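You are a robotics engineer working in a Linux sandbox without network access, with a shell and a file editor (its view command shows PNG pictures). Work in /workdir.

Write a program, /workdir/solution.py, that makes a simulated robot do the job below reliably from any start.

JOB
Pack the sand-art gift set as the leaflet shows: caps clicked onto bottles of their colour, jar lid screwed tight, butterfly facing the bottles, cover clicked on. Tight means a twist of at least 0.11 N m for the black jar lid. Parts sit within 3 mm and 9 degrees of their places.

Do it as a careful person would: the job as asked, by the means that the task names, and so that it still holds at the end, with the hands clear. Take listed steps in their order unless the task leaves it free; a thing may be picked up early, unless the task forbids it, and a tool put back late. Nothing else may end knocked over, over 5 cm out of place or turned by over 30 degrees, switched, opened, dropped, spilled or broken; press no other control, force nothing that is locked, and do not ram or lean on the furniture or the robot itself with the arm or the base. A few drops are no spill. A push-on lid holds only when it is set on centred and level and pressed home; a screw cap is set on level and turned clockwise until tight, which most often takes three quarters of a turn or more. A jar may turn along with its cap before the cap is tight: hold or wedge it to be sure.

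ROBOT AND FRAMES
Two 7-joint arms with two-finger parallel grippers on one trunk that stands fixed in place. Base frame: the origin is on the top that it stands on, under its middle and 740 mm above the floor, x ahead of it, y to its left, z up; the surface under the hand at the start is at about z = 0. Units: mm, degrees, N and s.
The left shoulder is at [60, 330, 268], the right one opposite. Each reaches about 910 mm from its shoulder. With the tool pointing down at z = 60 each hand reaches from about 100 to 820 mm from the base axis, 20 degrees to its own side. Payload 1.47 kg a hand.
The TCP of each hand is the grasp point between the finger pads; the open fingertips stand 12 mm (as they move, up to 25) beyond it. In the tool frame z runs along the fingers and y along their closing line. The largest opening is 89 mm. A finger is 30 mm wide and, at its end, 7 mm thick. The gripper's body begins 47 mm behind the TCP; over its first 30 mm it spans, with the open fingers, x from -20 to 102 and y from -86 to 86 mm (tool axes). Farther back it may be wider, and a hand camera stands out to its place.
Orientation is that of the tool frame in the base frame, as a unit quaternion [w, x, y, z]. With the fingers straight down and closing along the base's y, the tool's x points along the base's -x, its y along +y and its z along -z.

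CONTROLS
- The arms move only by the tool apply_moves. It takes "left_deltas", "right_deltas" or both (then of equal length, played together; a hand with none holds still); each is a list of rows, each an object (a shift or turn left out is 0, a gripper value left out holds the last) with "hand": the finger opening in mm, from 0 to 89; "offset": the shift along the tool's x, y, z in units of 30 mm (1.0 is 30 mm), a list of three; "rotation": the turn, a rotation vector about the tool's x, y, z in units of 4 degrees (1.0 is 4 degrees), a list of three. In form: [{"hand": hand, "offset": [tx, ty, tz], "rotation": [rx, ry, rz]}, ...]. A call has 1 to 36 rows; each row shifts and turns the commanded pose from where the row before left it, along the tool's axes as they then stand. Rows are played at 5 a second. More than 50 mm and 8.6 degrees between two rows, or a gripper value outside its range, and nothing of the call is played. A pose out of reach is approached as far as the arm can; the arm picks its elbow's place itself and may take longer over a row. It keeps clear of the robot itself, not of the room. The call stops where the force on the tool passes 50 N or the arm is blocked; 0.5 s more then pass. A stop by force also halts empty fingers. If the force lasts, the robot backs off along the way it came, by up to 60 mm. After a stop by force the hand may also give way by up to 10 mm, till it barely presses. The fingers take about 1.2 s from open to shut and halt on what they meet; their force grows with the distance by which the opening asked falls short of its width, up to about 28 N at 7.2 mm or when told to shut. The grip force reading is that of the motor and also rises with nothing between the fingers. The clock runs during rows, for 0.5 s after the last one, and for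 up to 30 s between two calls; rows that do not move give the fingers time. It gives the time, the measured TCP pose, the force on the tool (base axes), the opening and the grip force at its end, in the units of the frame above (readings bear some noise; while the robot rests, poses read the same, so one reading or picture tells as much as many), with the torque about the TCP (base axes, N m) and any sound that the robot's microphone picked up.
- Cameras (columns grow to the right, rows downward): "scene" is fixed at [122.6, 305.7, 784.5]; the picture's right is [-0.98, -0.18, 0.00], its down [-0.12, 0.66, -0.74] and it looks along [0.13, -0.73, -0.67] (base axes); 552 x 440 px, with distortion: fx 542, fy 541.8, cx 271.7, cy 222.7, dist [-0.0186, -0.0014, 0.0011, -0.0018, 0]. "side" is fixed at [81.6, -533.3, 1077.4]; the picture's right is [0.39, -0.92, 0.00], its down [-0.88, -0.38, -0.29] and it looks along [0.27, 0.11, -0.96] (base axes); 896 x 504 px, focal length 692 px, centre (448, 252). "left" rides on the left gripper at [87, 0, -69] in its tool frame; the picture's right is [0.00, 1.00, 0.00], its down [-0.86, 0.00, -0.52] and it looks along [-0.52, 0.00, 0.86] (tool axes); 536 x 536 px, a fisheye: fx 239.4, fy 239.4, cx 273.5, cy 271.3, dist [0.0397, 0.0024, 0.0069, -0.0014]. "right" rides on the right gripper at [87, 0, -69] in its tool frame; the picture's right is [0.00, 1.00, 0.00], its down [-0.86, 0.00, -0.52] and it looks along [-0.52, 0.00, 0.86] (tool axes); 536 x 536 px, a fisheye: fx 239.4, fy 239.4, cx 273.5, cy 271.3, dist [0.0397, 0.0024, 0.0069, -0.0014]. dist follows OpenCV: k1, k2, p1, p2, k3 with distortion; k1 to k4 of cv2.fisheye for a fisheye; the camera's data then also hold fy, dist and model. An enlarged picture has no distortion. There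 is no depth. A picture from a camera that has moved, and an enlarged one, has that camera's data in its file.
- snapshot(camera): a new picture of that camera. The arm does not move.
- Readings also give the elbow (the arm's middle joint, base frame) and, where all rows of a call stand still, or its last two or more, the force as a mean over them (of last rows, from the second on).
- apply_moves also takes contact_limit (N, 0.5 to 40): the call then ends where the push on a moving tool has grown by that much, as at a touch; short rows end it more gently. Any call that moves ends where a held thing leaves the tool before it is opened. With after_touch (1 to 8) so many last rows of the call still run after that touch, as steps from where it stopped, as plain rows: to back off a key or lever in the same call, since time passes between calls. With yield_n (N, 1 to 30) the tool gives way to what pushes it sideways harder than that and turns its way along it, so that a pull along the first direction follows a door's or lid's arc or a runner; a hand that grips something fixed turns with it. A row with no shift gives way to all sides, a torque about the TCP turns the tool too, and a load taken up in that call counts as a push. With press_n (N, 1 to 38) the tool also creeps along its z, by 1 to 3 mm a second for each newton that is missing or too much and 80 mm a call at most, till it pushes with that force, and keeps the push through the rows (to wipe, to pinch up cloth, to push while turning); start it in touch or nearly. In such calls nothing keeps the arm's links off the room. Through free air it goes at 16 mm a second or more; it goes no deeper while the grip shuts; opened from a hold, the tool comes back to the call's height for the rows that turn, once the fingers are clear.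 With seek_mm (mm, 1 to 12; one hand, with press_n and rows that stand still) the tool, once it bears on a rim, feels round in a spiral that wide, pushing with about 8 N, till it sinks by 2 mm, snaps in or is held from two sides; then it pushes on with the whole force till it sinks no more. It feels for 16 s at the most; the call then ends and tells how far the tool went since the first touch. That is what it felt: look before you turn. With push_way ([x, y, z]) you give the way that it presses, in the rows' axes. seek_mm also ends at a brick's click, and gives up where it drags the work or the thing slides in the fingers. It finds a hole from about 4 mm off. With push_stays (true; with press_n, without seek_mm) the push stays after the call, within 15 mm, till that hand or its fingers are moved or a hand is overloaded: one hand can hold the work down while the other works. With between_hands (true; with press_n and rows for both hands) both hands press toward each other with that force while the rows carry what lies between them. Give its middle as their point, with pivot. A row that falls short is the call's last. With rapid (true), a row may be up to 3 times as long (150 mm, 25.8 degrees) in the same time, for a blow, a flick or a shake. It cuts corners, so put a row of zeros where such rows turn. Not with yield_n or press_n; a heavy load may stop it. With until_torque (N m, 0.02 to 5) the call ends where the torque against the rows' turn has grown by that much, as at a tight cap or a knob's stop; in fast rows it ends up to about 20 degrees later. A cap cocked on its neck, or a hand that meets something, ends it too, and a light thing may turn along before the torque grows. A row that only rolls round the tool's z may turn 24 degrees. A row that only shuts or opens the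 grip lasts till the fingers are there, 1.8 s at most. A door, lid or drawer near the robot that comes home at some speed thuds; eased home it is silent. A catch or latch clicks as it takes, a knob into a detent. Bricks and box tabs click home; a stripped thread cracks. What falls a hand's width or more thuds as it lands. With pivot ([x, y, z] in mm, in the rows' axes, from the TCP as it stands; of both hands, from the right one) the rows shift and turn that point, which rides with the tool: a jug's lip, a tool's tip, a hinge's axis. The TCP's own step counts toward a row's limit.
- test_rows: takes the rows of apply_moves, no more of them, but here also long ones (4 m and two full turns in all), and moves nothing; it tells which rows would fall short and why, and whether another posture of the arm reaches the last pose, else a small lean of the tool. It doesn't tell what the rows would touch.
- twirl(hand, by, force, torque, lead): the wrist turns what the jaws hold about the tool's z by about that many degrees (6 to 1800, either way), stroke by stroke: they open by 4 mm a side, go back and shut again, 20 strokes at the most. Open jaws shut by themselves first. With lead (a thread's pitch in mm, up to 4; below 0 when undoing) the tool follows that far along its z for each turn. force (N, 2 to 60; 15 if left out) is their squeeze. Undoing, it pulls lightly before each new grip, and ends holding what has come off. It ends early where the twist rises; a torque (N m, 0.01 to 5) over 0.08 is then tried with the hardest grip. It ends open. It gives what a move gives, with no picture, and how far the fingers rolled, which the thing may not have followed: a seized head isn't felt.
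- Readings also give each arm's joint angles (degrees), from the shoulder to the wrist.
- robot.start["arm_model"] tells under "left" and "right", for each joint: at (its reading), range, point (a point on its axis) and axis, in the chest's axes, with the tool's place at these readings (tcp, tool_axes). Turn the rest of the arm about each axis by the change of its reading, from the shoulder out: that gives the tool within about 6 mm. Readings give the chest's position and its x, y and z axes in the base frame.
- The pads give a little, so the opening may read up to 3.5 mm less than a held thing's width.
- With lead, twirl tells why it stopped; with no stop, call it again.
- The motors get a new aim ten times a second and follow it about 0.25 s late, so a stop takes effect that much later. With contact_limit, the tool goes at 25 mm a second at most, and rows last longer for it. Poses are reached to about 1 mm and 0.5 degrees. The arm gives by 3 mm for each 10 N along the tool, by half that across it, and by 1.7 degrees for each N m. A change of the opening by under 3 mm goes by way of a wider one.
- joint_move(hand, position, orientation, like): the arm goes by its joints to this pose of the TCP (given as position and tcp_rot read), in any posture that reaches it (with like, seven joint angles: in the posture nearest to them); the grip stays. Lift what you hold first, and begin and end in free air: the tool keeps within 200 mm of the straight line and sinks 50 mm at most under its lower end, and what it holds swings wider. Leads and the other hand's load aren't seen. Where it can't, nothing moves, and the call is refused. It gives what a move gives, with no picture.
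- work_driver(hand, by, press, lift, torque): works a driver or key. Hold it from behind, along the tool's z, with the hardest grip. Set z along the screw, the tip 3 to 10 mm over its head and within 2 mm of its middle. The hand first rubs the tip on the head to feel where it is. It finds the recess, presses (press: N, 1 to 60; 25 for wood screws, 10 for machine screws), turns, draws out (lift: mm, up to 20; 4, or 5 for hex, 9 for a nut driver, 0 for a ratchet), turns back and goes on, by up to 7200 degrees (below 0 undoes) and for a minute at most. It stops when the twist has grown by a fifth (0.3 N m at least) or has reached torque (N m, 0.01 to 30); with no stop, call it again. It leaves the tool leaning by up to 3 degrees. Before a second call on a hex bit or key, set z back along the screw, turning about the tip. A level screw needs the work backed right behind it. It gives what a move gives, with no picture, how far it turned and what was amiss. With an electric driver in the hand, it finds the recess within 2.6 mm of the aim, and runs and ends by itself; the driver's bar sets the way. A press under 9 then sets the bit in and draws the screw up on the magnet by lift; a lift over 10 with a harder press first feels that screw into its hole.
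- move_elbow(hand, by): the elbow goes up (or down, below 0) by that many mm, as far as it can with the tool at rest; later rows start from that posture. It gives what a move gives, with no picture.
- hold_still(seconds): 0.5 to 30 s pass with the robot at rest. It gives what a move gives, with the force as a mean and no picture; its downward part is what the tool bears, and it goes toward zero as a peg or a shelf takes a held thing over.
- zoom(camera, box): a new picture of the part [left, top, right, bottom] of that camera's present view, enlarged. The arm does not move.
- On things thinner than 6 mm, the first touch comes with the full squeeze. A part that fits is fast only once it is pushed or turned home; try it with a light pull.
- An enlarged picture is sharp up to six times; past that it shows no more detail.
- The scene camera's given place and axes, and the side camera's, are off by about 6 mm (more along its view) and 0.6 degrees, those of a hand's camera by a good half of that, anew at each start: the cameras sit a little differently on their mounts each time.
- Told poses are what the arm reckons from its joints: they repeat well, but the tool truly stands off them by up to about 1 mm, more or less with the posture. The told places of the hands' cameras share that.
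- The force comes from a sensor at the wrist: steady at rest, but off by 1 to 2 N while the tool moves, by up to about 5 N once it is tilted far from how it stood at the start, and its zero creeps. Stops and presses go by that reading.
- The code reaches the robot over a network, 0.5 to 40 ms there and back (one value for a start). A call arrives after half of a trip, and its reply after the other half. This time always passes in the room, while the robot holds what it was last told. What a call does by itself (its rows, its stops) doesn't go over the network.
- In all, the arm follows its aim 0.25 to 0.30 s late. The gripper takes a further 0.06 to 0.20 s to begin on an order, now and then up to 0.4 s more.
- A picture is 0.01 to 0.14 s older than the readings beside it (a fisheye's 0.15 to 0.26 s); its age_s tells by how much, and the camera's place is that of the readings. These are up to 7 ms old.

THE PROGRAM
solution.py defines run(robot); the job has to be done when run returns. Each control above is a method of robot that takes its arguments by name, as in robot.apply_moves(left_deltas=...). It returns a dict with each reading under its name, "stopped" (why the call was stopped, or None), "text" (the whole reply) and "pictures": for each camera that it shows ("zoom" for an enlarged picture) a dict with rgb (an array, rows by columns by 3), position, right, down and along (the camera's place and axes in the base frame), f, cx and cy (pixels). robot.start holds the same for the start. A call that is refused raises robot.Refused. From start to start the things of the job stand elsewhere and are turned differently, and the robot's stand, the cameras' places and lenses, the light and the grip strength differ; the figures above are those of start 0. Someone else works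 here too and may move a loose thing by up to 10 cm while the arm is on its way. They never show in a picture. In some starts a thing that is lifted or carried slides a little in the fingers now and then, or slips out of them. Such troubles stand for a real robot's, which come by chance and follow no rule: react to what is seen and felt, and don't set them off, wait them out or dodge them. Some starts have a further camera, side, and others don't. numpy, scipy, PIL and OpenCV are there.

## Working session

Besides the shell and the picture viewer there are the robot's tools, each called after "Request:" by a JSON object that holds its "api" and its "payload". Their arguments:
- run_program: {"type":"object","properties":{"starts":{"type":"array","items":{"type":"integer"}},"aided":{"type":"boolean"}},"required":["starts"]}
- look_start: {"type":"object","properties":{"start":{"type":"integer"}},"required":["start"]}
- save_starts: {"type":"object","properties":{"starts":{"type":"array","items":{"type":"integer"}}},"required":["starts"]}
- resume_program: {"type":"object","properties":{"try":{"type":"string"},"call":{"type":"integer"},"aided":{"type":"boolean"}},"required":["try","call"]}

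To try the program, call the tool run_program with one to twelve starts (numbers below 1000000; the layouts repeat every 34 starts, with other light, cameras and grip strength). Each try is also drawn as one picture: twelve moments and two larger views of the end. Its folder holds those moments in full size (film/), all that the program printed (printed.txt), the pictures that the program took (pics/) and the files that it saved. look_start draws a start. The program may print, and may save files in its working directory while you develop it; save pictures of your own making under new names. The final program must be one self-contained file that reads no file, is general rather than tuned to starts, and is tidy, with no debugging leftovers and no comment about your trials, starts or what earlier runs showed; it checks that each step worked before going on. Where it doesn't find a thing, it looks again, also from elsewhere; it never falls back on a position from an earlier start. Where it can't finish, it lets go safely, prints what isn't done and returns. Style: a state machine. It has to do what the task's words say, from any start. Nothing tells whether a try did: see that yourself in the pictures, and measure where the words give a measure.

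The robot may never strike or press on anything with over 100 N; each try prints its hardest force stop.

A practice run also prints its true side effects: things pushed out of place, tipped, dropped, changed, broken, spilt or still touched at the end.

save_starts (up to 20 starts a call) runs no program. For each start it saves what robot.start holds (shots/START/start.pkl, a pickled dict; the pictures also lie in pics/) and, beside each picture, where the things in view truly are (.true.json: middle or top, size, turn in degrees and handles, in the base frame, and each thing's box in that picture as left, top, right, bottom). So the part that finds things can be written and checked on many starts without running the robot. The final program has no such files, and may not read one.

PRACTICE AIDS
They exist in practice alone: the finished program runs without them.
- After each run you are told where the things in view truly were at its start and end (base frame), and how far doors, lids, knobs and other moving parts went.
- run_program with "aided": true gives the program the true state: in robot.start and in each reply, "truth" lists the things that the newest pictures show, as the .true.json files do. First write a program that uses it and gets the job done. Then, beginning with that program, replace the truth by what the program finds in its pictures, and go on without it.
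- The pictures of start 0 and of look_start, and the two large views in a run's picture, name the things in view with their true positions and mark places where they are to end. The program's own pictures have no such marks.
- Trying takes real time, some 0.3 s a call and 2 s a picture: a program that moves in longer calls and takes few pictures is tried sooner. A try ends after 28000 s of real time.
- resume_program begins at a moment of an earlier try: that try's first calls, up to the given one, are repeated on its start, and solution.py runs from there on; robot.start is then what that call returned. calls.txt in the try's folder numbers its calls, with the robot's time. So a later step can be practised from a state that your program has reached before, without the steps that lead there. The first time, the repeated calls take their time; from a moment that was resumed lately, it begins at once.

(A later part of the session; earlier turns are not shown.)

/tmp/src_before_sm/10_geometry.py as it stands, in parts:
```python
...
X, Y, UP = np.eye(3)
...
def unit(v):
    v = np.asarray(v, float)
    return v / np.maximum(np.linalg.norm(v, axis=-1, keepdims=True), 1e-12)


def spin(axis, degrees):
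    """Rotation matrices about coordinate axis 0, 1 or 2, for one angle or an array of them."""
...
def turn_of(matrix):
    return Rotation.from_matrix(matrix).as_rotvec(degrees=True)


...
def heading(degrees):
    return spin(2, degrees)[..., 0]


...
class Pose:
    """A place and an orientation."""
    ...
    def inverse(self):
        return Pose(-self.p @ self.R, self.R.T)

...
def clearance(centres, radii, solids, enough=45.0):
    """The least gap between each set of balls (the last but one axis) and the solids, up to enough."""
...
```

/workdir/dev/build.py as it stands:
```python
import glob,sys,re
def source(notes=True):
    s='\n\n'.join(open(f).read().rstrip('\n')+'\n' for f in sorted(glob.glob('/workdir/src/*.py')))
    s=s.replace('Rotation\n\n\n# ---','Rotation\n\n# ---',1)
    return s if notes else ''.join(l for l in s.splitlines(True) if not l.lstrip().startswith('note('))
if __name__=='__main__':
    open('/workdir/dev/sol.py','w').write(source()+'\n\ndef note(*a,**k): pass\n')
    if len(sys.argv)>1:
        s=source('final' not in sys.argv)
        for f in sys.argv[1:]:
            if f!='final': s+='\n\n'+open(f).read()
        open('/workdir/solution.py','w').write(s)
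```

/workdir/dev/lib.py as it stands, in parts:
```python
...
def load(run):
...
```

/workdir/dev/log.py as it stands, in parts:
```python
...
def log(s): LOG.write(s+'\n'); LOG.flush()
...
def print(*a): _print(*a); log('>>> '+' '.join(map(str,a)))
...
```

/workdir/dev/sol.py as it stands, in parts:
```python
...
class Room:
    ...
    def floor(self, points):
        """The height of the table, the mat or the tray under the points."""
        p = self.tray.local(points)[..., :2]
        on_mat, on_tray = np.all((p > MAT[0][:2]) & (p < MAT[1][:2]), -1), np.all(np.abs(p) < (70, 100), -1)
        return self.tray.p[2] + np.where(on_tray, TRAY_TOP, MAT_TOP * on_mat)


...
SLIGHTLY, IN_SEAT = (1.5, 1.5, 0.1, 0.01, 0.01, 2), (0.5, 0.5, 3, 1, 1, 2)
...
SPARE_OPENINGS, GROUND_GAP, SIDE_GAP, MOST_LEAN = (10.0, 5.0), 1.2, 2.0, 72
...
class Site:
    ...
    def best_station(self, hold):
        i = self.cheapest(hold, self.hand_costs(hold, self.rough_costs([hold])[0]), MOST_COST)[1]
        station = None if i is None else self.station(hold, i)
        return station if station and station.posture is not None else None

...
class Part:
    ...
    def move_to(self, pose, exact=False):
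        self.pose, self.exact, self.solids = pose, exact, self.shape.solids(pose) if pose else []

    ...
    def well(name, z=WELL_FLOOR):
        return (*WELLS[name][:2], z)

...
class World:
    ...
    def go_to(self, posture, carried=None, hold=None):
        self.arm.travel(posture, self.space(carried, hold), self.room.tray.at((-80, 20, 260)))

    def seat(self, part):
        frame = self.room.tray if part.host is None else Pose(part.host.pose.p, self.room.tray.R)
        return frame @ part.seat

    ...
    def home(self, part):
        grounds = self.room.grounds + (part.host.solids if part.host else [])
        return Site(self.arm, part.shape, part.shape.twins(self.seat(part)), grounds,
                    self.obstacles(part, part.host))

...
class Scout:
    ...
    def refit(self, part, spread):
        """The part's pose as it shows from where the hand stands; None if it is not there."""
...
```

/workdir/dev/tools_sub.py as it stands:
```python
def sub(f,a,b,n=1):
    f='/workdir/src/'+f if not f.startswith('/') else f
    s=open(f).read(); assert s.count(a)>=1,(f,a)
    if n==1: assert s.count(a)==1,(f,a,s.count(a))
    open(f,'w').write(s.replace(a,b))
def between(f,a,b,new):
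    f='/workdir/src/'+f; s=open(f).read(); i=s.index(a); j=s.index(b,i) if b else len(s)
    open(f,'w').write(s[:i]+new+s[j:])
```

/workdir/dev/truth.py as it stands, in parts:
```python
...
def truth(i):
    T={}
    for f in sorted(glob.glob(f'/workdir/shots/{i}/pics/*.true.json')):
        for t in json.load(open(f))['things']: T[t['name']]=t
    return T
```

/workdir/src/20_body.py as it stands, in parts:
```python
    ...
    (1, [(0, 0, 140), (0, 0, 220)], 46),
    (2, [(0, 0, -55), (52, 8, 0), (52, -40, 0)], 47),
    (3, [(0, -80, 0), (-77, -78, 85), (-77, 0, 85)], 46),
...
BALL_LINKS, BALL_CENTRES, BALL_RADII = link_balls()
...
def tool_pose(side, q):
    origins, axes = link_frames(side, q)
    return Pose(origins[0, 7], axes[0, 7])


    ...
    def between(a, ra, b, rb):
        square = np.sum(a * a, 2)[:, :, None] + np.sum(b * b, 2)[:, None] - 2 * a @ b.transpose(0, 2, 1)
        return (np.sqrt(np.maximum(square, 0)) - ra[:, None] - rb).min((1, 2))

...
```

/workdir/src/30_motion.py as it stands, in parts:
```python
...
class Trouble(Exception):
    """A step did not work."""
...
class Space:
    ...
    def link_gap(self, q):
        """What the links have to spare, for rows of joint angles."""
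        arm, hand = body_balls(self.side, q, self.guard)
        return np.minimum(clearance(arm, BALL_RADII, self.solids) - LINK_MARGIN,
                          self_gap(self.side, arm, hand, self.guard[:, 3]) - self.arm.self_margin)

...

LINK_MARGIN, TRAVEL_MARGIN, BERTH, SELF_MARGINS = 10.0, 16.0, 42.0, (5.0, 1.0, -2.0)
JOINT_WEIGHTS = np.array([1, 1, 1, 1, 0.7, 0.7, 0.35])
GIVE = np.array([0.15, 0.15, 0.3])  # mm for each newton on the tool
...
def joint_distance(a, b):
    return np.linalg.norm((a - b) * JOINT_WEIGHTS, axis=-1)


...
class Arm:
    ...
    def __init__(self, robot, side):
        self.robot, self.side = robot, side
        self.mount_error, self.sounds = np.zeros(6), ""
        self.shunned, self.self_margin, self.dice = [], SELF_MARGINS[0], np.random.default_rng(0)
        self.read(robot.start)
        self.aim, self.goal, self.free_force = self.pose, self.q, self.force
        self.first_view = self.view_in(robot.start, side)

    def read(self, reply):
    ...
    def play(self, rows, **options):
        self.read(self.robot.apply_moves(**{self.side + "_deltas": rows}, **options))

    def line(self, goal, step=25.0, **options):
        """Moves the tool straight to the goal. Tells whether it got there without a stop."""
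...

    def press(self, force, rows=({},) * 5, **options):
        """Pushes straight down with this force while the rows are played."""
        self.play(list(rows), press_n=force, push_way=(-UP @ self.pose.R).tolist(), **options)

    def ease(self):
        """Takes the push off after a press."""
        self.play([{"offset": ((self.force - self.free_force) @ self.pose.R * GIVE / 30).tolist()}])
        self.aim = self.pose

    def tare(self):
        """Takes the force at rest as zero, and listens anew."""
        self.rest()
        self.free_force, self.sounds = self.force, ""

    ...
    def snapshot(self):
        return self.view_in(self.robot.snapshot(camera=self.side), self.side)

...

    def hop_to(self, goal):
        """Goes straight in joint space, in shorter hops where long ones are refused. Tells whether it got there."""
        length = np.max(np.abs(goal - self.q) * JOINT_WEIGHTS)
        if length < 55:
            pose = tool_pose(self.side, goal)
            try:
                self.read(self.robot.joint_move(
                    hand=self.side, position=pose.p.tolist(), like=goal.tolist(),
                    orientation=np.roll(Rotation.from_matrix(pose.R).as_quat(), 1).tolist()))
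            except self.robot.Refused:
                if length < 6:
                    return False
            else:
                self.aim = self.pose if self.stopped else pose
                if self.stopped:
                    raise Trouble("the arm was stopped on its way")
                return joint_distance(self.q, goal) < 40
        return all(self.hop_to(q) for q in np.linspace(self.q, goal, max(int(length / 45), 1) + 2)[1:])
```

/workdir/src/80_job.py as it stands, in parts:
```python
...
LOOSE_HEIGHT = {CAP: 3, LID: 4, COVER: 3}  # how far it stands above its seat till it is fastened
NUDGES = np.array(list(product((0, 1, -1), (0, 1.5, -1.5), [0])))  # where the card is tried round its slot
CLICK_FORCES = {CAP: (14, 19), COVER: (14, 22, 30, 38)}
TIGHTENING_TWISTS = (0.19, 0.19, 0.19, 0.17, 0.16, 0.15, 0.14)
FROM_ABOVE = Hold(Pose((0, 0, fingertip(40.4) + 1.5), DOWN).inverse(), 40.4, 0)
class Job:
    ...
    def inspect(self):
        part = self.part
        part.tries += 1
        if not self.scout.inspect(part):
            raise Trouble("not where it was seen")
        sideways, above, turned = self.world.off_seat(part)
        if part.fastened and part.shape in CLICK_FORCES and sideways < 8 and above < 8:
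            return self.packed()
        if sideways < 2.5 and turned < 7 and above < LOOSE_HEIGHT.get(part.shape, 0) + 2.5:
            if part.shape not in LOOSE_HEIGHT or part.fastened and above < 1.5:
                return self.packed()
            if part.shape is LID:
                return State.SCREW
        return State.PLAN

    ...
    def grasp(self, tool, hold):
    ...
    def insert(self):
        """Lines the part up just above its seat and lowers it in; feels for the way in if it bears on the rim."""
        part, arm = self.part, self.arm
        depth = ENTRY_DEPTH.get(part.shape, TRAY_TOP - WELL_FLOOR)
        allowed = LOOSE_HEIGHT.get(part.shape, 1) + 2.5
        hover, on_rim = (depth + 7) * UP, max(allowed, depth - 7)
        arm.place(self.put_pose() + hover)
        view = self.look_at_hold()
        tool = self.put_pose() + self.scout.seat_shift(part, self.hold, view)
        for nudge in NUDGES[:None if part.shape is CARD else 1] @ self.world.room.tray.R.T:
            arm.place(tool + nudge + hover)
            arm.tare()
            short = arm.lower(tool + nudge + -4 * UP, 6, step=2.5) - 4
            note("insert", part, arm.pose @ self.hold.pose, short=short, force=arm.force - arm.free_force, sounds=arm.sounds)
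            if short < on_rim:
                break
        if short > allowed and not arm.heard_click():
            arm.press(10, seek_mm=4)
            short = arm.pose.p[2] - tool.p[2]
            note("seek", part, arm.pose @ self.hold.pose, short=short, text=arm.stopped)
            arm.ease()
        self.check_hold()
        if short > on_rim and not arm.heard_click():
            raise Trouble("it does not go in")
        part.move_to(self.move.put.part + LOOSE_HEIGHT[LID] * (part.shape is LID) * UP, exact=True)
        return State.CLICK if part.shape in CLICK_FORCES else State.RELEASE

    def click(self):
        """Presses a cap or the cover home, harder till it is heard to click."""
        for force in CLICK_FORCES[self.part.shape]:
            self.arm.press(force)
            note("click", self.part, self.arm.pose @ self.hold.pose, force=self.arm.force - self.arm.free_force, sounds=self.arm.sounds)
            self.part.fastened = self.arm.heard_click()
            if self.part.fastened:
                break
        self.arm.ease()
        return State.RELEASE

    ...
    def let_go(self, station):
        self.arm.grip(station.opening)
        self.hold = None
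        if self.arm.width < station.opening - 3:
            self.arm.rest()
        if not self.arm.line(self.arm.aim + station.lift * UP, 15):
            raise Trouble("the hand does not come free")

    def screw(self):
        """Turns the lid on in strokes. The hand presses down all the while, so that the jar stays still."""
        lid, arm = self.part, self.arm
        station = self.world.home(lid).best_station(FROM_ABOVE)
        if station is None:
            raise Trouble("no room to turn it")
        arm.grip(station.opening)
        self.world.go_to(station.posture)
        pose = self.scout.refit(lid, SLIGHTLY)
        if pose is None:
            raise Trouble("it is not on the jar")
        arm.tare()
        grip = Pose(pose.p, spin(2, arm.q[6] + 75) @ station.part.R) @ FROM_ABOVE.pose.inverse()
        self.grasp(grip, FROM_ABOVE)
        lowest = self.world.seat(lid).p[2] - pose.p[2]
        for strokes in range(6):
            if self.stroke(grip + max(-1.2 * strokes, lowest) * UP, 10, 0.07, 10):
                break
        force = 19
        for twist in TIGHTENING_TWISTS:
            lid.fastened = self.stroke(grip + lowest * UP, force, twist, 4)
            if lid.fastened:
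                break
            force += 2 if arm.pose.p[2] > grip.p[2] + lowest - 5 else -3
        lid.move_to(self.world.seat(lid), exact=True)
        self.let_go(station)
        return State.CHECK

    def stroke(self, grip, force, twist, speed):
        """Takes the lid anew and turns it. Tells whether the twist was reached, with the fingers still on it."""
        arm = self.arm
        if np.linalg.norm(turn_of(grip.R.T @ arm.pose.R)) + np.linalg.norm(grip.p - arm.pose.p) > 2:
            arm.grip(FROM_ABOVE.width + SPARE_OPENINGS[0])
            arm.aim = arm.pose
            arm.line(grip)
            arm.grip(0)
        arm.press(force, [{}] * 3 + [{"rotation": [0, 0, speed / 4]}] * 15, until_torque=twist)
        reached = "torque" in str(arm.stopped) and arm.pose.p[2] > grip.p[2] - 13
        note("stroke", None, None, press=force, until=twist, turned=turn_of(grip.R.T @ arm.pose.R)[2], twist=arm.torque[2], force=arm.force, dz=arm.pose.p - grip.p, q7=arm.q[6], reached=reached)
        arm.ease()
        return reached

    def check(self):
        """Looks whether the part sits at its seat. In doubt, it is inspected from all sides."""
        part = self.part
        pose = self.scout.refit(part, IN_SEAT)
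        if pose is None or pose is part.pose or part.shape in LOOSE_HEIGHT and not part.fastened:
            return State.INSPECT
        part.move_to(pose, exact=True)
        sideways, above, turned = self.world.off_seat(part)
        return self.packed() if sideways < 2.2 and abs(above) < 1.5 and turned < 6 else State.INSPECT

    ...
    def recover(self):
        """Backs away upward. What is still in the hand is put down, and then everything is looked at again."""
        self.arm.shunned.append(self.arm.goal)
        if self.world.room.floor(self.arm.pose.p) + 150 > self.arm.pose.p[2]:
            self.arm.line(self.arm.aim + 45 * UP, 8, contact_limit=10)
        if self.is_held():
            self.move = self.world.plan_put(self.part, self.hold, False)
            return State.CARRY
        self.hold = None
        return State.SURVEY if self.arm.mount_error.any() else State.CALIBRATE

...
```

```bash
cd /workdir/dev; cat > /tmp/ed.py <<'EOF'
import sys; sys.path.insert(0,'/workdir/dev')
from tools_sub import *
sub('20_body.py','(2, [(0, 0, -55), (52, 8, 0), (52, -40, 0)], 47),','(2, [(0, 0, -55), (0, 0, -18), (52, 8, 0), (52, -40, 0)], 47),')
sub('30_motion.py','clearance(arm, BALL_RADII, self.solids) - LINK_MARGIN,','clearance(arm, BALL_RADII + LINK_MARGINS, self.solids),')
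sub('30_motion.py','LINK_MARGIN, TRAVEL_MARGIN, BERTH, SELF_MARGINS = 10.0, 16.0, 42.0, (5.0, 1.0, -2.0)\n',
 'LINK_MARGINS = np.array([10, 10, 26, 26, 14, 12])[BALL_LINKS]  # wide at the elbow, which the robot places itself\nTRAVEL_MARGIN, BERTH, SELF_MARGINS = 16.0, 42.0, (5.0, 1.0, -2.0)\n')
between('30_motion.py','    def hop_to(self, goal):',None,'''    def hop_to(self, goal):
        """Goes straight in joint space, in shorter hops where long ones are refused. Tells whether it got there."""
        start, length = self.q, np.max(np.abs(goal - self.q) * JOINT_WEIGHTS)
        if length < 55 and self.joint_move(goal):
            if self.stopped:
                self.joint_move(start)
                raise Trouble("the arm was stopped on its way")
            return joint_distance(self.q, goal) < 40
        stops = np.linspace(start, goal, max(int(length / 45), 1) + 2)[1:]
        return length >= 6 and all(self.hop_to(q) for q in stops)

    def joint_move(self, q):
        """Tells whether the robot took the order."""
        pose = tool_pose(self.side, q)
        try:
            self.read(self.robot.joint_move(hand=self.side, position=pose.p.tolist(), like=q.tolist(),
                                            orientation=np.roll(Rotation.from_matrix(pose.R).as_quat(), 1).tolist()))
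        except self.robot.Refused:
            return False
        self.aim = self.perch = self.pose if self.stopped else pose
        return True
''')
sub('30_motion.py','''        self.aim, self.goal, self.free_force = self.pose, self.q, self.force
''','''        self.aim = self.perch = self.pose  # the perch is where the last way through free air ended
        self.goal, self.free_force = self.q, self.force
''')
sub('80_job.py','''        if self.world.room.floor(self.arm.pose.p) + 150 > self.arm.pose.p[2]:
            self.arm.line(self.arm.aim + 45 * UP, 8, contact_limit=10)
''','''        self.arm.line(self.arm.aim + (self.arm.perch.p - self.arm.aim.p) * UP, 8, contact_limit=10)
''')
sub('30_motion.py','''    def press(self, force, rows=({},) * 5, **options):
        """Pushes straight down with this force while the rows are played."""
        self.play(list(rows), press_n=force, push_way=(-UP @ self.pose.R).tolist(), **options)
''','''    def press(self, force, rows=({},) * 5, way=-UP, **options):
        """Pushes with this force while the rows are played."""
        self.play(list(rows), press_n=force, push_way=(way @ self.pose.R).tolist(), **options)
''')
EOF
python3 /tmp/ed.py; grep -n "def clearance" -A22 ../src/10_geometry.py; grep -n LINK_MARGIN ../src/*.py; cat > probe.py <<'EOF'
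RESUME=('038_start242',683)
def PROBE(J):
    lid,arm=J.part,J.arm; arm.perch=arm.pose
    station = J.world.home(lid).best_station(FROM_ABOVE)
    arm.grip(station.opening); J.world.go_to(station.posture)
    pose = J.scout.refit(lid, SLIGHTLY); arm.tare()
    grip = Pose(pose.p, spin(2, arm.q[6] + 75) @ station.part.R) @ FROM_ABOVE.pose.inverse()
    J.grasp(grip, FROM_ABOVE)
    lowest = J.world.seat(lid).p[2] - pose.p[2]
    for strokes in range(6):
        if J.stroke(grip + max(-1.2 * strokes, lowest) * UP, 10, 0.07, 10): break
    def fine(force,lean,bearing,until,rows=15,still=5):
        g=grip+lowest*UP
        arm.grip(FROM_ABOVE.width + SPARE_OPENINGS[0]); arm.aim=arm.pose; arm.line(g); arm.grip(0)
        way=spin(2,bearing)@spin(1,180-lean)@UP
        arm.press(force,[{}]*still+[{"rotation":[0,0,1]}]*rows,way=way,until_torque=until)
        log(f'fine F{force} lean{lean} b{bearing} until{until} turned {turn_of(g.R.T@arm.pose.R)} T{arm.torque} F{arm.force} d{arm.pose.p-g.p} {str(arm.stopped)[:70]}')
        arm.ease(); r=SPY.snapshot(camera='right'); log(str({k:(SPY.truth[k]['centre'],SPY.truth[k]['tilt'],SPY.truth[k].get('turn')) for k in('jar','lid','red bottle')}))
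    fine(14,30,0,0.19,rows=0,still=8)
    fine(14,30,0,0.19)
    fine(14,30,0,0.19)
    fine(14,30,180,0.19)
    fine(14,30,90,0.19)
    fine(11,30,0,0.19)
    fine(14,0,0,0.19)
    fine(14,30,0,0.25)
    J.let_go(station)
EOF
cd /workdir; python3 dev/build.py dev/log.py dev/probe.py; python3 - <<'EOF'
import json; print(json.load(open('/workdir/shots/4/pics/000_side.true.json')).__repr__()[:700])
EOF
```

```text
121:def clearance(centres, radii, solids, enough=45.0):
122-    """The least gap between each set of balls (the last but one axis) and the solids, up to enough."""
123-    gap = np.full(centres.shape[:-2], enough)
124-    sets, radii = centres.reshape((-1,) + centres.shape[-2:]), np.broadcast_to(radii, centres.shape[-2])
125-    low, high = sets.min(0) - radii[:, None] - enough, sets.max(0) + radii[:, None] + enough
126-    places, extents = np.reshape([(solid.pose.p, solid.extent) for solid in solids], (-1, 2, 1, 3)).swapaxes(0, 1)
127-    for solid, near in zip(solids, np.all((low < places + extents) & (high > places - extents), -1)):
128-        if near.any():
129-            gap = np.minimum(gap, (solid.distance(centres[..., near, :]) - radii[near]).min(-1))
130-    return gap
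../src/30_motion.py:28:        return np.minimum(clearance(arm, BALL_RADII + LINK_MARGINS, self.solids),
../src/30_motion.py:87:LINK_MARGINS = np.array([10, 10, 26, 26, 14, 12])[BALL_LINKS]  # wide at the elbow, which the robot places itself
{'time_s': 0.0, 'things': [{'name': 'red sand bottle', 'centre': [324.0, -500.0, 39.0], 'size': [28.0, 28.0, 53.0], 'yaw': 83.0, 'tilt': 0, 'foot_top_z': [12.0, 65.0], 'box': [432, 125, 445, 145]}, {'name': 'yellow sand bottle', 'centre': [157.0, -468.0, 14.0], 'size': [28.0, 28.0, 53.0], 'yaw': 83.0, 'tilt': 90, 'foot_top_z': [-3.0, 30.0], 'box': [501, 152, 527, 168]}, {'name': 'green sand bottle', 'centre': [172.0, -304.0, 14.0], 'size': [28.0, 28.0, 53.0], 'yaw': 96.0, 'tilt': 90, 'foot_top_z': [-6.0, 33.0], 'box': [487, 224, 513, 238]}, {'name': 'blue sand bottle', 'centre': [295.0, -372.0, 39.0], 'size': [28.0, 28.0, 53.0], 'yaw': 17.0, 'tilt': 0, 'foot_top_z': [12.0, 65.0], 'box': [439
```

```bash
cd /workdir; sed -i "s/SPY.truth\[k\].get('turn')/SPY.truth[k].get('yaw')/" dev/probe.py; python3 dev/build.py dev/log.py dev/probe.py
```

```text
(no output)
```

Request:
{"api": "resume_program", "payload": {"try": "038_start242", "call": 683, "aided": true}}

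```text
start 242: the program ran to its end; ended at 1074 s after 77 calls; force stops 0; side effects: none; picture: runs/039_start242/film.png
truly, at the start (base frame, mm): red sand bottle middle [324.0, -500.0, 39.0], turned 83.0 degrees; yellow sand bottle middle [156.0, -468.0, 14.0], turned 83.0 degrees; green sand bottle middle [172.0, -304.0, 14.0], turned 96.0 degrees; blue sand bottle middle [295.0, -372.0, 39.0], turned 17.0 degrees; pink sand bottle middle [424.0, -346.0, 39.0], turned 1.0 degrees; glitter jar middle [537.0, -467.0, 21.0], turned -135.0 degrees; orange funnel middle [225.0, -141.0, 34.0], turned 2.0 degrees; stick tube middle [176.0, -236.0, 34.0], turned 120.0 degrees; teal brush middle [271.0, -225.0, 47.0], turned -90.0 degrees; butterfly card pack middle [271.0, 45.0, 51.0], turned -90.0 degrees; red nozzle cap middle [532.0, -526.0, 17.0], turned 78.0 degrees; yellow nozzle cap middle [407.0, -443.0, 25.0], turned 44.0 degrees; green nozzle cap middle [286.0, -293.0, 25.0], turned -170.0 degrees; blue nozzle cap middle [218.0, -374.0, 25.0], turned -113.0 degrees; pink nozzle cap middle [358.0, -409.0, 25.0], turned 151.0 degrees; black jar lid middle [273.0, -435.0, 18.0], turned -109.0 degrees
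truly, at the end (base frame, mm): red sand bottle middle [437.0, -137.0, 45.0], turned 14.0 degrees; yellow sand bottle middle [437.0, -174.0, 45.0], turned -50.0 degrees; green sand bottle middle [437.0, -213.0, 45.0], turned 50.0 degrees; blue sand bottle middle [437.0, -251.0, 45.0], turned 87.0 degrees; pink sand bottle middle [437.0, -289.0, 45.0], turned 149.0 degrees; glitter jar middle [378.0, -143.0, 39.0], turned -116.0 degrees; orange funnel middle [225.0, -141.0, 34.0], turned 2.0 degrees; stick tube middle [176.0, -236.0, 34.0], turned 120.0 degrees; teal brush middle [271.0, -225.0, 47.0], turned -90.0 degrees; butterfly card pack middle [271.0, 45.0, 51.0], turned -90.0 degrees; red nozzle cap middle [437.0, -137.0, 75.0], turned 105.0 degrees; yellow nozzle cap middle [437.0, -174.0, 75.0], turned -142.0 degrees; green nozzle cap middle [437.0, -213.0, 75.0], turned -72.0 degrees; blue nozzle cap middle [437.0, -251.0, 75.0], turned -9.0 degrees; pink nozzle cap middle [437.0, -289.0, 75.0], turned -122.0 degrees; black jar lid middle [378.0, -143.0, 58.0], turned 89.0 degrees
```

```bash
cd /workdir; grep -v '!! apply_moves stopped' runs/039_start242/log.txt | cut -c1-250; grep -m2 '!! apply' runs/039_start242/log.txt
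```

```text
  refit lid err[-0.1  0.4  0.2] tilt 0/0 edges=0.97 paint=0.92 shift=[-0.56 -0.01 -0.03]
  grasp lid err[-0.1  0.4  0.2] tilt 0/0 width=39.50 wanted=40.40 force=[ 0.1 -0.6  0.5]
  stroke press=10 until=0.07 turned=149.72 twist=0.04 force=[-0.2 -1.3  7.5] dz=[ 1.89  0.87 -1.3 ] q7=76.10 reached=False
  stroke press=10 until=0.07 turned=149.46 twist=0.03 force=[-1.3 -0.4 10.5] dz=[ 1.99  1.47 -1.7 ] q7=75.90 reached=False
  stroke press=10 until=0.07 turned=150.12 twist=0.04 force=[-0.4 -1.3  9. ] dz=[ 0.89  0.37 -3.8 ] q7=76.30 reached=False
  stroke press=10 until=0.07 turned=91.03 twist=0.02 force=[ 0.3 -0.4  1. ] dz=[ 0.29  0.77 -2.8 ] q7=17.50 reached=True
fine F14 lean30 b0 until0.19 turned [ 0.32  0.04 -0.2 ] T[-0.06  0.22  0.02] F[-7.1 -1.7 14.7] d[ 2.99  1.07 -0.53] None
{'jar': ([378.0, -142.0, 39.0], 0, -107.0), 'lid': ([378.0, -142.0, 58.0], 0, 114.0), 'red bottle': ([437.0, -137.0, 45.0], 0, 15.0)}
fine F14 lean30 b0 until0.19 turned [-0.11  0.24 59.41] T[0.08 0.18 0.13] F[-6.7  0.6 12.7] d[ 2.79  1.77 -1.03] None
{'jar': ([378.0, -142.0, 39.0], 0, -151.0), 'lid': ([378.0, -142.0, 58.0], 1, 56.0), 'red bottle': ([437.0, -137.0, 45.0], 0, 14.0)}
fine F14 lean30 b0 until0.19 turned [ 0.37 -0.29 43.45] T[0.01 0.   0.01] F[-0.2 -0.9  1.7] d[ 1.89  0.27 -2.93] stopped in row 18 (right hand): the torque grew by the amount asked; t
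{'jar': ([378.0, -141.0, 39.0], 0, 168.0), 'lid': ([378.0, -141.0, 58.0], 1, 13.0), 'red bottle': ([437.0, -137.0, 45.0], 0, 14.0)}
fine F14 lean30 b180 until0.19 turned [-0.66  0.52 60.13] T[-0.02 -0.05  0.05] F[ 3.6 -2.5 11.6] d[-0.81  1.67 -3.93] None
{'jar': ([375.0, -142.0, 39.0], 0, 116.0), 'lid': ([375.0, -142.0, 58.0], 0, -39.0), 'red bottle': ([436.0, -137.0, 45.0], 0, 14.0)}
fine F14 lean30 b90 until0.19 turned [-0.04 -0.43 59.87] T[-0.02 -0.09  0.09] F[-0.2 -6.3 14.4] d[-1.11  2.37 -3.73] None
{'jar': ([375.0, -141.0, 39.0], 1, 64.0), 'lid': ([375.0, -141.0, 58.0], 1, -92.0), 'red bottle': ([436.0, -137.0, 45.0], 0, 14.0)}
fine F11 lean30 b0 until0.19 turned [ 0.43 -0.04 59.77] T[0.17 0.09 0.09] F[-3.  -1.  13.1] d[ 1.29  1.77 -3.03] None
{'jar': ([376.0, -142.0, 39.0], 1, 5.0), 'lid': ([376.0, -142.0, 58.0], 1, -151.0), 'red bottle': ([436.0, -137.0, 45.0], 0, 14.0)}
fine F14 lean0 b0 until0.19 turned [ 0.19 -0.15 59.77] T[0.05 0.05 0.06] F[-4.7 -1.6 13.4] d[ 0.89  0.87 -2.13] None
{'jar': ([377.0, -142.0, 39.0], 0, -56.0), 'lid': ([377.0, -142.0, 58.0], 0, 149.0), 'red bottle': ([437.0, -137.0, 45.0], 0, 14.0)}
fine F14 lean30 b0 until0.25 turned [ 0.13  0.36 59.41] T[0.11 0.23 0.08] F[-7.1  0.1 14.7] d[ 2.69  1.57 -1.03] None
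{'jar': ([378.0, -142.0, 39.0], 0, -116.0), 'lid': ([378.0, -142.0, 58.0], 0, 88.0), 'red bottle': ([437.0, -137.0, 45.0], 0, 14.0)}
    !! apply_moves stopped: stopped in row 13 (right hand): the torque grew by the amount asked; the commanded pose is now the measured one
    !! apply_moves stopped: stopped in row 18 (right hand): the torque grew by the amount asked; the commanded pose is now the measured one
```

```bash
cd /workdir/dev; python3 - <<'EOF'
s=open('probe.py').read()
i=s.index('    def fine(')
s=s[:i]+'''    def fine(force,lean,sign,until,rows=10,still=6):
        g=grip+lowest*UP
        arm.grip(FROM_ABOVE.width + SPARE_OPENINGS[0]); arm.aim=arm.pose; arm.line(g); arm.grip(0)
        y=(g.R@spin(2,2*rows))[:,1]; y=y*np.sign(y@(J.world.room.tray.p-g.p))*sign
        way=-UP*np.cos(np.radians(lean))+y*np.sin(np.radians(lean))
        arm.press(force,[{}]*still+[{"rotation":[0,0,1]}]*rows,way=way,until_torque=until)
        log(f'fine F{force} lean{lean} y{y} until{until} turned {turn_of(g.R.T@arm.pose.R)} T{arm.torque} F{arm.force} d{arm.pose.p-g.p} w{arm.width} {str(arm.stopped)[:40]}')
        arm.ease(); r=SPY.snapshot(camera='right'); log('   '+str({k:(SPY.truth[k]['centre'],SPY.truth[k]['tilt'],SPY.truth[k].get('yaw')) for k in('jar','lid','red bottle')}))
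    fine(22,45,1,0.19,rows=0,still=8)
    for k in range(4): fine(22,45,1,0.19)
    for k in range(3): fine(22,45,-1,0.19)
    for k in range(3): fine(26,45,1,0.19)
    for k in range(2): fine(22,30,1,0.19)
    J.let_go(station)
'''
open('probe.py','w').write(s)
EOF
cd /workdir; python3 dev/build.py dev/log.py dev/probe.py
```

```text
(no output)
```

Request:
{"api": "resume_program", "payload": {"try": "038_start242", "call": 683, "aided": true}}

```text
start 242: the program ran to its end; ended at 1077 s after 106 calls; force stops 0; side effects: none; picture: runs/040_start242/film.png
truly, at the start (base frame, mm): red sand bottle middle [324.0, -500.0, 39.0], turned 83.0 degrees; yellow sand bottle middle [156.0, -468.0, 14.0], turned 83.0 degrees; green sand bottle middle [172.0, -304.0, 14.0], turned 96.0 degrees; blue sand bottle middle [295.0, -372.0, 39.0], turned 17.0 degrees; pink sand bottle middle [424.0, -346.0, 39.0], turned 1.0 degrees; glitter jar middle [537.0, -467.0, 21.0], turned -135.0 degrees; orange funnel middle [225.0, -141.0, 34.0], turned 2.0 degrees; stick tube middle [176.0, -236.0, 34.0], turned 120.0 degrees; teal brush middle [271.0, -225.0, 47.0], turned -90.0 degrees; butterfly card pack middle [271.0, 45.0, 51.0], turned -90.0 degrees; red nozzle cap middle [532.0, -526.0, 17.0], turned 78.0 degrees; yellow nozzle cap middle [407.0, -443.0, 25.0], turned 44.0 degrees; green nozzle cap middle [286.0, -293.0, 25.0], turned -170.0 degrees; blue nozzle cap middle [218.0, -374.0, 25.0], turned -113.0 degrees; pink nozzle cap middle [358.0, -409.0, 25.0], turned 151.0 degrees; black jar lid middle [273.0, -435.0, 18.0], turned -109.0 degrees
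truly, at the end (base frame, mm): red sand bottle middle [437.0, -137.0, 45.0], turned 14.0 degrees; yellow sand bottle middle [437.0, -174.0, 45.0], turned -50.0 degrees; green sand bottle middle [438.0, -213.0, 45.0], turned 50.0 degrees; blue sand bottle middle [437.0, -251.0, 45.0], turned 88.0 degrees; pink sand bottle middle [437.0, -289.0, 45.0], turned 149.0 degrees; glitter jar middle [378.0, -141.0, 39.0], turned -109.0 degrees; orange funnel middle [225.0, -141.0, 34.0], turned 2.0 degrees; stick tube middle [176.0, -236.0, 34.0], turned 120.0 degrees; teal brush middle [271.0, -225.0, 47.0], turned -90.0 degrees; butterfly card pack middle [271.0, 45.0, 51.0], turned -90.0 degrees; red nozzle cap middle [437.0, -137.0, 75.0], turned 105.0 degrees; yellow nozzle cap middle [437.0, -174.0, 75.0], turned -142.0 degrees; green nozzle cap middle [438.0, -213.0, 75.0], turned -71.0 degrees; blue nozzle cap middle [437.0, -251.0, 75.0], turned -8.0 degrees; pink nozzle cap middle [437.0, -289.0, 75.0], turned -122.0 degrees; black jar lid middle [378.0, -141.0, 58.0], turned 90.0 degrees
```

```bash
cd /workdir; grep -v '!! apply_moves stopped' runs/040_start242/log.txt | cut -c1-250
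```

```text
  refit lid err[-0.2  0.4  0.2] tilt 0/0 edges=0.97 paint=0.92 shift=[-0.64 -0.02 -0.03]
  grasp lid err[-0.2  0.4  0.2] tilt 0/0 width=39.50 wanted=40.40 force=[ 0.1 -0.5  0.3]
  stroke press=10 until=0.07 turned=149.76 twist=0.05 force=[ 0.2 -1.   7.1] dz=[ 1.68  0.88 -1.11] q7=76.20 reached=False
  stroke press=10 until=0.07 turned=150.23 twist=0.05 force=[0.  0.1 7.8] dz=[ 1.78  1.38 -2.01] q7=76.00 reached=False
  stroke press=10 until=0.07 turned=149.87 twist=0.04 force=[ 0.2 -0.9  9.5] dz=[ 2.18  1.38 -0.11] q7=75.90 reached=False
  stroke press=10 until=0.07 turned=79.30 twist=0.03 force=[-0.4 -0.8  1.2] dz=[ 1.48  0.78 -3.01] q7=5.70 reached=True
fine F22 lean45 y[0.97 0.23 0.  ] until0.19 turned [ 0.41 -0.03 -0.2 ] T[0.03 0.29 0.02] F[-11.8  -1.2  14.6] d[ 3.78  1.98 -2.53] w39.5 None
   {'jar': ([378.0, -142.0, 39.0], 1, -98.0), 'lid': ([378.0, -142.0, 58.0], 1, 123.0), 'red bottle': ([437.0, -137.0, 45.0], 0, 14.0)}
fine F22 lean45 y[ 0.99 -0.12  0.  ] until0.19 turned [ 0.56  0.15 14.98] T[ 0.01 -0.02  0.01] F[-1.9 -1.4  1.8] d[ 3.58 -0.12 -2.03] w39.5 stopped in row 11 (right hand): the torq
   {'jar': ([378.0, -142.0, 40.0], 1, -102.0), 'lid': ([379.0, -142.0, 59.0], 1, 106.0), 'red bottle': ([437.0, -137.0, 45.0], 0, 14.0)}
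fine F22 lean45 y[ 0.99 -0.12  0.  ] until0.19 turned [ 0.59 -0.18 12.23] T[0.   0.02 0.  ] F[-1.1 -1.2  2.4] d[ 3.58 -0.22 -3.93] w39.1 stopped in row 10 (right hand): the torq
   {'jar': ([378.0, -141.0, 39.0], 1, -104.0), 'lid': ([378.0, -141.0, 58.0], 1, 103.0), 'red bottle': ([437.0, -137.0, 45.0], 0, 14.0)}
fine F22 lean45 y[ 0.99 -0.12  0.  ] until0.19 turned [ 1.04  0.2  11.25] T[-0.02  0.03  0.01] F[-0.7 -1.   2. ] d[ 4.08 -1.52 -4.83] w39.1 stopped in row 11 (right hand): the torq
   {'jar': ([378.0, -141.0, 40.0], 1, -102.0), 'lid': ([379.0, -141.0, 59.0], 1, 102.0), 'red bottle': ([437.0, -137.0, 45.0], 0, 14.0)}
fine F22 lean45 y[ 0.99 -0.12  0.  ] until0.19 turned [ 0.84 -0.23 15.47] T[ 0.02 -0.02  0.01] F[-0.5 -1.1  2.8] d[ 3.58 -1.62 -5.63] w38.8 stopped in row 12 (right hand): the torq
   {'jar': ([378.0, -142.0, 40.0], 1, -102.0), 'lid': ([379.0, -142.0, 59.0], 1, 100.0), 'red bottle': ([437.0, -137.0, 45.0], 0, 14.0)}
fine F22 lean45 y[-0.99  0.12 -0.  ] until0.19 turned [-2.41  0.29 18.87] T[ 0.06 -0.04  0.03] F[ 2.1 -0.3  1. ] d[-1.52  4.78 -3.13] w39.1 stopped in row 12 (right hand): the torq
   {'jar': ([374.0, -143.0, 40.0], 2, -105.0), 'lid': ([374.0, -143.0, 59.0], 2, 96.0), 'red bottle': ([436.0, -137.0, 45.0], 0, 14.0)}
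fine F22 lean45 y[-0.99  0.12 -0.  ] until0.19 turned [-1.95 -0.06  1.18] T[ 0.04 -0.04  0.03] F[ 1.5 -0.6  0.4] d[-2.42  3.38 -2.43] w39.5 stopped in row 7 (right hand): the torqu
   {'jar': ([374.0, -142.0, 40.0], 3, -106.0), 'lid': ([373.0, -141.0, 59.0], 3, 95.0), 'red bottle': ([436.0, -137.0, 45.0], 0, 14.0)}
fine F22 lean45 y[-0.99  0.12 -0.  ] until0.19 turned [-2.15  0.24  2.08] T[ 0.08 -0.02  0.02] F[ 0.9 -0.5  0.3] d[-2.42  3.28 -2.43] w39.5 stopped in row 8 (right hand): the torqu
   {'jar': ([374.0, -141.0, 40.0], 3, -105.0), 'lid': ([373.0, -141.0, 59.0], 3, 96.0), 'red bottle': ([436.0, -137.0, 45.0], 0, 14.0)}
fine F26 lean45 y[ 0.99 -0.12  0.  ] until0.19 turned [ 1.15 -0.03  0.13] T[0.06 0.03 0.01] F[-1.3 -1.4  1.5] d[ 4.28 -0.62 -6.03] w39.5 stopped in row 7 (right hand): the torqu
   {'jar': ([378.0, -141.0, 40.0], 2, -103.0), 'lid': ([378.0, -141.0, 59.0], 2, 96.0), 'red bottle': ([437.0, -137.0, 45.0], 0, 14.0)}
fine F26 lean45 y[ 0.99 -0.12  0.  ] until0.19 turned [ 1.06  0.04 -0.04] T[0.02 0.   0.  ] F[-0.5 -1.3  2.1] d[ 4.28 -0.72 -4.43] w39.5 stopped in row 8 (right hand): the torqu
   {'jar': ([378.0, -141.0, 39.0], 1, -104.0), 'lid': ([378.0, -141.0, 58.0], 1, 95.0), 'red bottle': ([437.0, -137.0, 45.0], 0, 14.0)}
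fine F26 lean45 y[ 0.99 -0.12  0.  ] until0.19 turned [0.72 0.16 0.45] T[0.02 0.03 0.01] F[ 0.1 -0.5  0.6] d[ 3.68 -0.12 -2.33] w39.1 stopped in row 8 (right hand): the torqu
   {'jar': ([378.0, -141.0, 39.0], 1, -105.0), 'lid': ([378.0, -141.0, 58.0], 1, 93.0), 'red bottle': ([437.0, -137.0, 45.0], 0, 14.0)}
fine F22 lean30 y[ 0.99 -0.12  0.  ] until0.19 turned [0.32 0.04 0.29] T[ 0.03 -0.01  0.01] F[-0.6 -1.2  2.9] d[ 2.58  0.18 -0.83] w39.1 stopped in row 7 (right hand): the torqu
   {'jar': ([377.0, -142.0, 39.0], 1, -107.0), 'lid': ([377.0, -141.0, 58.0], 1, 92.0), 'red bottle': ([437.0, -137.0, 45.0], 0, 14.0)}
fine F22 lean30 y[ 0.99 -0.12  0.  ] until0.19 turned [0.2  0.43 1.5 ] T[ 0.04 -0.06  0.  ] F[-0.6 -1.4  3.2] d[ 2.88  0.58 -0.53] w39.1 stopped in row 8 (right hand): the torqu
   {'jar': ([378.0, -141.0, 39.0], 0, -109.0), 'lid': ([378.0, -141.0, 58.0], 0, 90.0), 'red bottle': ([437.0, -137.0, 45.0], 0, 14.0)}
```

```bash
cd /workdir/dev; cat > /tmp/ed.py <<'EOF'
import sys; sys.path.insert(0,'/workdir/dev')
from tools_sub import *
sub('80_job.py','TIGHTENING_TWISTS = (0.19, 0.19, 0.19, 0.17, 0.16, 0.15, 0.14)','TIGHTENING_TWISTS = (0.21, 0.19, 0.19, 0.17, 0.16, 0.15, 0.14)')
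between('80_job.py','        for strokes in range(6):','        lid.move_to(self.world.seat(lid), exact=True)','''        for strokes in range(6):
            if self.stroke(grip + max(-1.2 * strokes, lowest) * UP, -10 * UP, 0.07, 10):
                break
        across = grip.R @ heading(110)
        wedge = 15 * (across * np.sign(across @ (self.world.room.tray.p - grip.p)) - UP)
        lid.fastened = any(self.stroke(grip + lowest * UP, wedge, twist, 4) for twist in TIGHTENING_TWISTS)
''')
sub('80_job.py','"""Turns the lid on in strokes. The hand presses down all the while, so that the jar stays still."""','"""Turns the lid on in strokes. The hand presses the jar down, and for the last ones wedges it in its well."""')
sub('80_job.py','def stroke(self, grip, force, twist, speed):','def stroke(self, grip, push, twist, speed):')
sub('80_job.py','''        arm.press(force, [{}] * 3 + [{"rotation": [0, 0, speed / 4]}] * 15, until_torque=twist)''','''        arm.press(push, [{}] * 6 + [{"rotation": [0, 0, speed / 4]}] * 15, until_torque=twist)''')
sub('80_job.py','press=force, until=twist','press=push, until=twist')
sub('80_job.py','arm.press(10, seek_mm=4)','arm.press(-10 * UP, seek_mm=4)')
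sub('80_job.py','self.arm.press(force)','self.arm.press(-force * UP)')
sub('30_motion.py','''    def press(self, force, rows=({},) * 5, way=-UP, **options):
        """Pushes with this force while the rows are played."""
        self.play(list(rows), press_n=force, push_way=(way @ self.pose.R).tolist(), **options)
''','''    def press(self, push, rows=({},) * 5, **options):
        """Keeps up this push, in base axes, while the rows are played."""
        self.play(list(rows), press_n=float(np.linalg.norm(push)), push_way=(unit(push) @ self.pose.R).tolist(), **options)
''')
sub('80_job.py','        if sideways < 2.5 and turned < 7 and above <','        if sideways < IN_ITS_HOLE and turned < 7 and above <')
sub('80_job.py','if sideways < 2.2 and abs(above) < 1.5','if sideways < IN_ITS_HOLE and abs(above) < 1.5')
sub('80_job.py','NUDGES = ','IN_ITS_HOLE = 5  # a part this near its seat and down at its height is centred by the hole itself\nNUDGES = ')
EOF
python3 /tmp/ed.py; cd /workdir; python3 dev/build.py dev/log.py; cd dev; cat p3.py; grep -n "def heading" -A4 ../src/10_geometry.py
```

```text
from lib import *
import time,sol,glob,os
from truth import truth
from fake import Fake
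def key(n):
    w=n.split(); return w[0]+' '+w[-1] if w[-1] in('bottle','cap') else 'card' if 'card' in n else w[-1]
KNOWN=pickle.load(open('/workdir/dev/tilted.pkl','rb')) if os.path.exists('/workdir/dev/tilted.pkl') else {}
def true_pose(t,shape,tray,rng):
    c=np.array(t['centre'],float)
    if t['tilt']<3: return Pose([c[0],c[1],12.2 if c[2]-shape.height/2>6 else 0])
    away=0 if c[0]>tray.p[0] else 180
    if t['tilt']==90: yaw=min((t['yaw']+90,t['yaw']-90),key=lambda y:abs((y-away+180)%360-180))
    elif t['tilt']<40: yaw=away
    else: yaw=away+rng.uniform(-60,60)
    return resting(shape,c*[1,1,0],spin(2,yaw)@spin(1,t['tilt']))
def make(i,rng):
    T=truth(i); c=np.array(T['butterfly card pack']['centre']); tray=Pose([c[0]+145,c[1]-257.5,0]); room=Room(tray)
    parts=gift_set(); rb=Fake(i,vars(sol)); rb.set('left',np.array([-45,-10,0,110,0,80,-135.])); rb.start=dict(rb.st)
    L,R=Arm(rb,'left'),Arm(rb,'right')
    for n,t in T.items():
        for p in parts:
            if p.name==key(n): p.move_to(Pose(*KNOWN[i,p.name]) if (i,p.name) in KNOWN else true_pose(t,p.shape,tray,rng))
    parts[-1].move_to(tray@Pose((5,246,12.2),spin(2,90*(i in(0,8,12,30)))))
    return World(room,parts,R,L),rb
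def desc(m):
    return f"c{m.cost:.0f} h{m.hold.cost:.0f} w{m.hold.width:.0f} p{angle_between(m.hold.pose.axis,-UP):.0f} t{angle_between(m.take.tool.axis,-UP):.0f}/{angle_between(m.put.tool.axis,-UP):.0f} r{m.take.cost:.0f}/{m.put.cost:.0f}"
def put_arm(W,rb,q,width=None):
    rb.set('right',q)
    if width is not None: rb.st['right_gripper_width']=width
    W.arm.read(rb.st); W.arm.aim=W.arm.pose
STAT=[]
def go(W,rb,what,q,carried=None,hold=None):
    t=time.time(); sp=W.space(carried,hold)
    try: r=sp.route(W.arm.q,q,W.room.tray.at((-80,20,260)))
    except Trouble: print('   NO ROUTE',what,W.arm.q.round(),q.round()); put_arm(W,rb,q); return
    P=np.vstack([W.arm.q,*r]); L=joint_distance(P[1:],P[:-1]).sum(); t=time.time()-t
    Q=np.vstack([np.linspace(a,b,40) for a,b in zip(P,P[1:])]); far=np.minimum(np.abs(Q-P[0]).max(1),np.abs(Q-P[-1]).max(1))>30
    g=sp.gaps(Q[far])[1].min() if far.any() else 45
    if t>4 or L>330 or g<25 or Q[:,5].min()<15: print(f'   route {what}: t{t:.1f} len{L:.0f} hops{len(r)} berth{g:.0f} q6min{Q[:,5].min():.0f}')
    put_arm(W,rb,q)
if __name__=='__main__':
  for i in map(int,sys.argv[1:]):
    rng=np.random.default_rng(i); W,rb=make(i,rng); t00=time.time(); W.unknown=[]
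    W.look_from=lambda target,eyes,costs: go(W,rb,'look '+p.name,W.viewpoint(target,eyes,costs))
    W.arm.zoom=lambda *a: namedtuple('V','pose')(camera_on(W.arm.pose,np.zeros(6)))
    put_arm(W,rb,READY*1.+[0,0,0,-20,0,0,0],0)
    for p in W.parts:
        for k in range(5):
            if not p.pose: print(i,p.name,'unknown'); break
            try: W.close_views(p,2)
            except Trouble as e: print(i,p.name,e)
            t0=time.time(); rel=(p.middle-W.room.tray.p).round(); m=W.plan(p)
            if not m: print(i,p.name,rel,round(p.pose.tilt),'FAIL',round(time.time()-t0,1)); break
            if m.cost>130 or not m.seats or p.pose.tilt>3 or time.time()-t0>10: print(i,p.name,rel,round(p.pose.tilt),'direct' if m.seats else f'stage {m.put.part.tilt:.0f} {(m.put.part.p-W.room.tray.p).round()[:2]}',desc(m),f'o{m.take.opening-m.hold.width:.0f}',round(time.time()-t0,1),m.take.posture.round() if m.take.cost>80 else '',m.put.posture.round() if m.put.cost>80 else '')
            put_arm(W,rb,W.arm.q,m.take.opening); go(W,rb,'approach '+p.name,m.take.posture)
            put_arm(W,rb,W.arm.q,m.hold.width); go(W,rb,'carry '+p.name,m.put.posture,p,m.hold); put_arm(W,rb,W.arm.q,m.put.opening)
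            if m.seats: break
            p.staged=True; p.move_to(m.put.part if m.put.part.tilt>45 else Pose([*m.put.part.p[:2],W.room.floor(m.put.part.p)]))
        p.move_to(W.seat(p)); p.packed=True
    print(i,'time',round(time.time()-t00),flush=True)
48:def heading(degrees):
49-    return spin(2, degrees)[..., 0]
50-
51-
52-def tool_axes(yaw, pitch=0.0):
```

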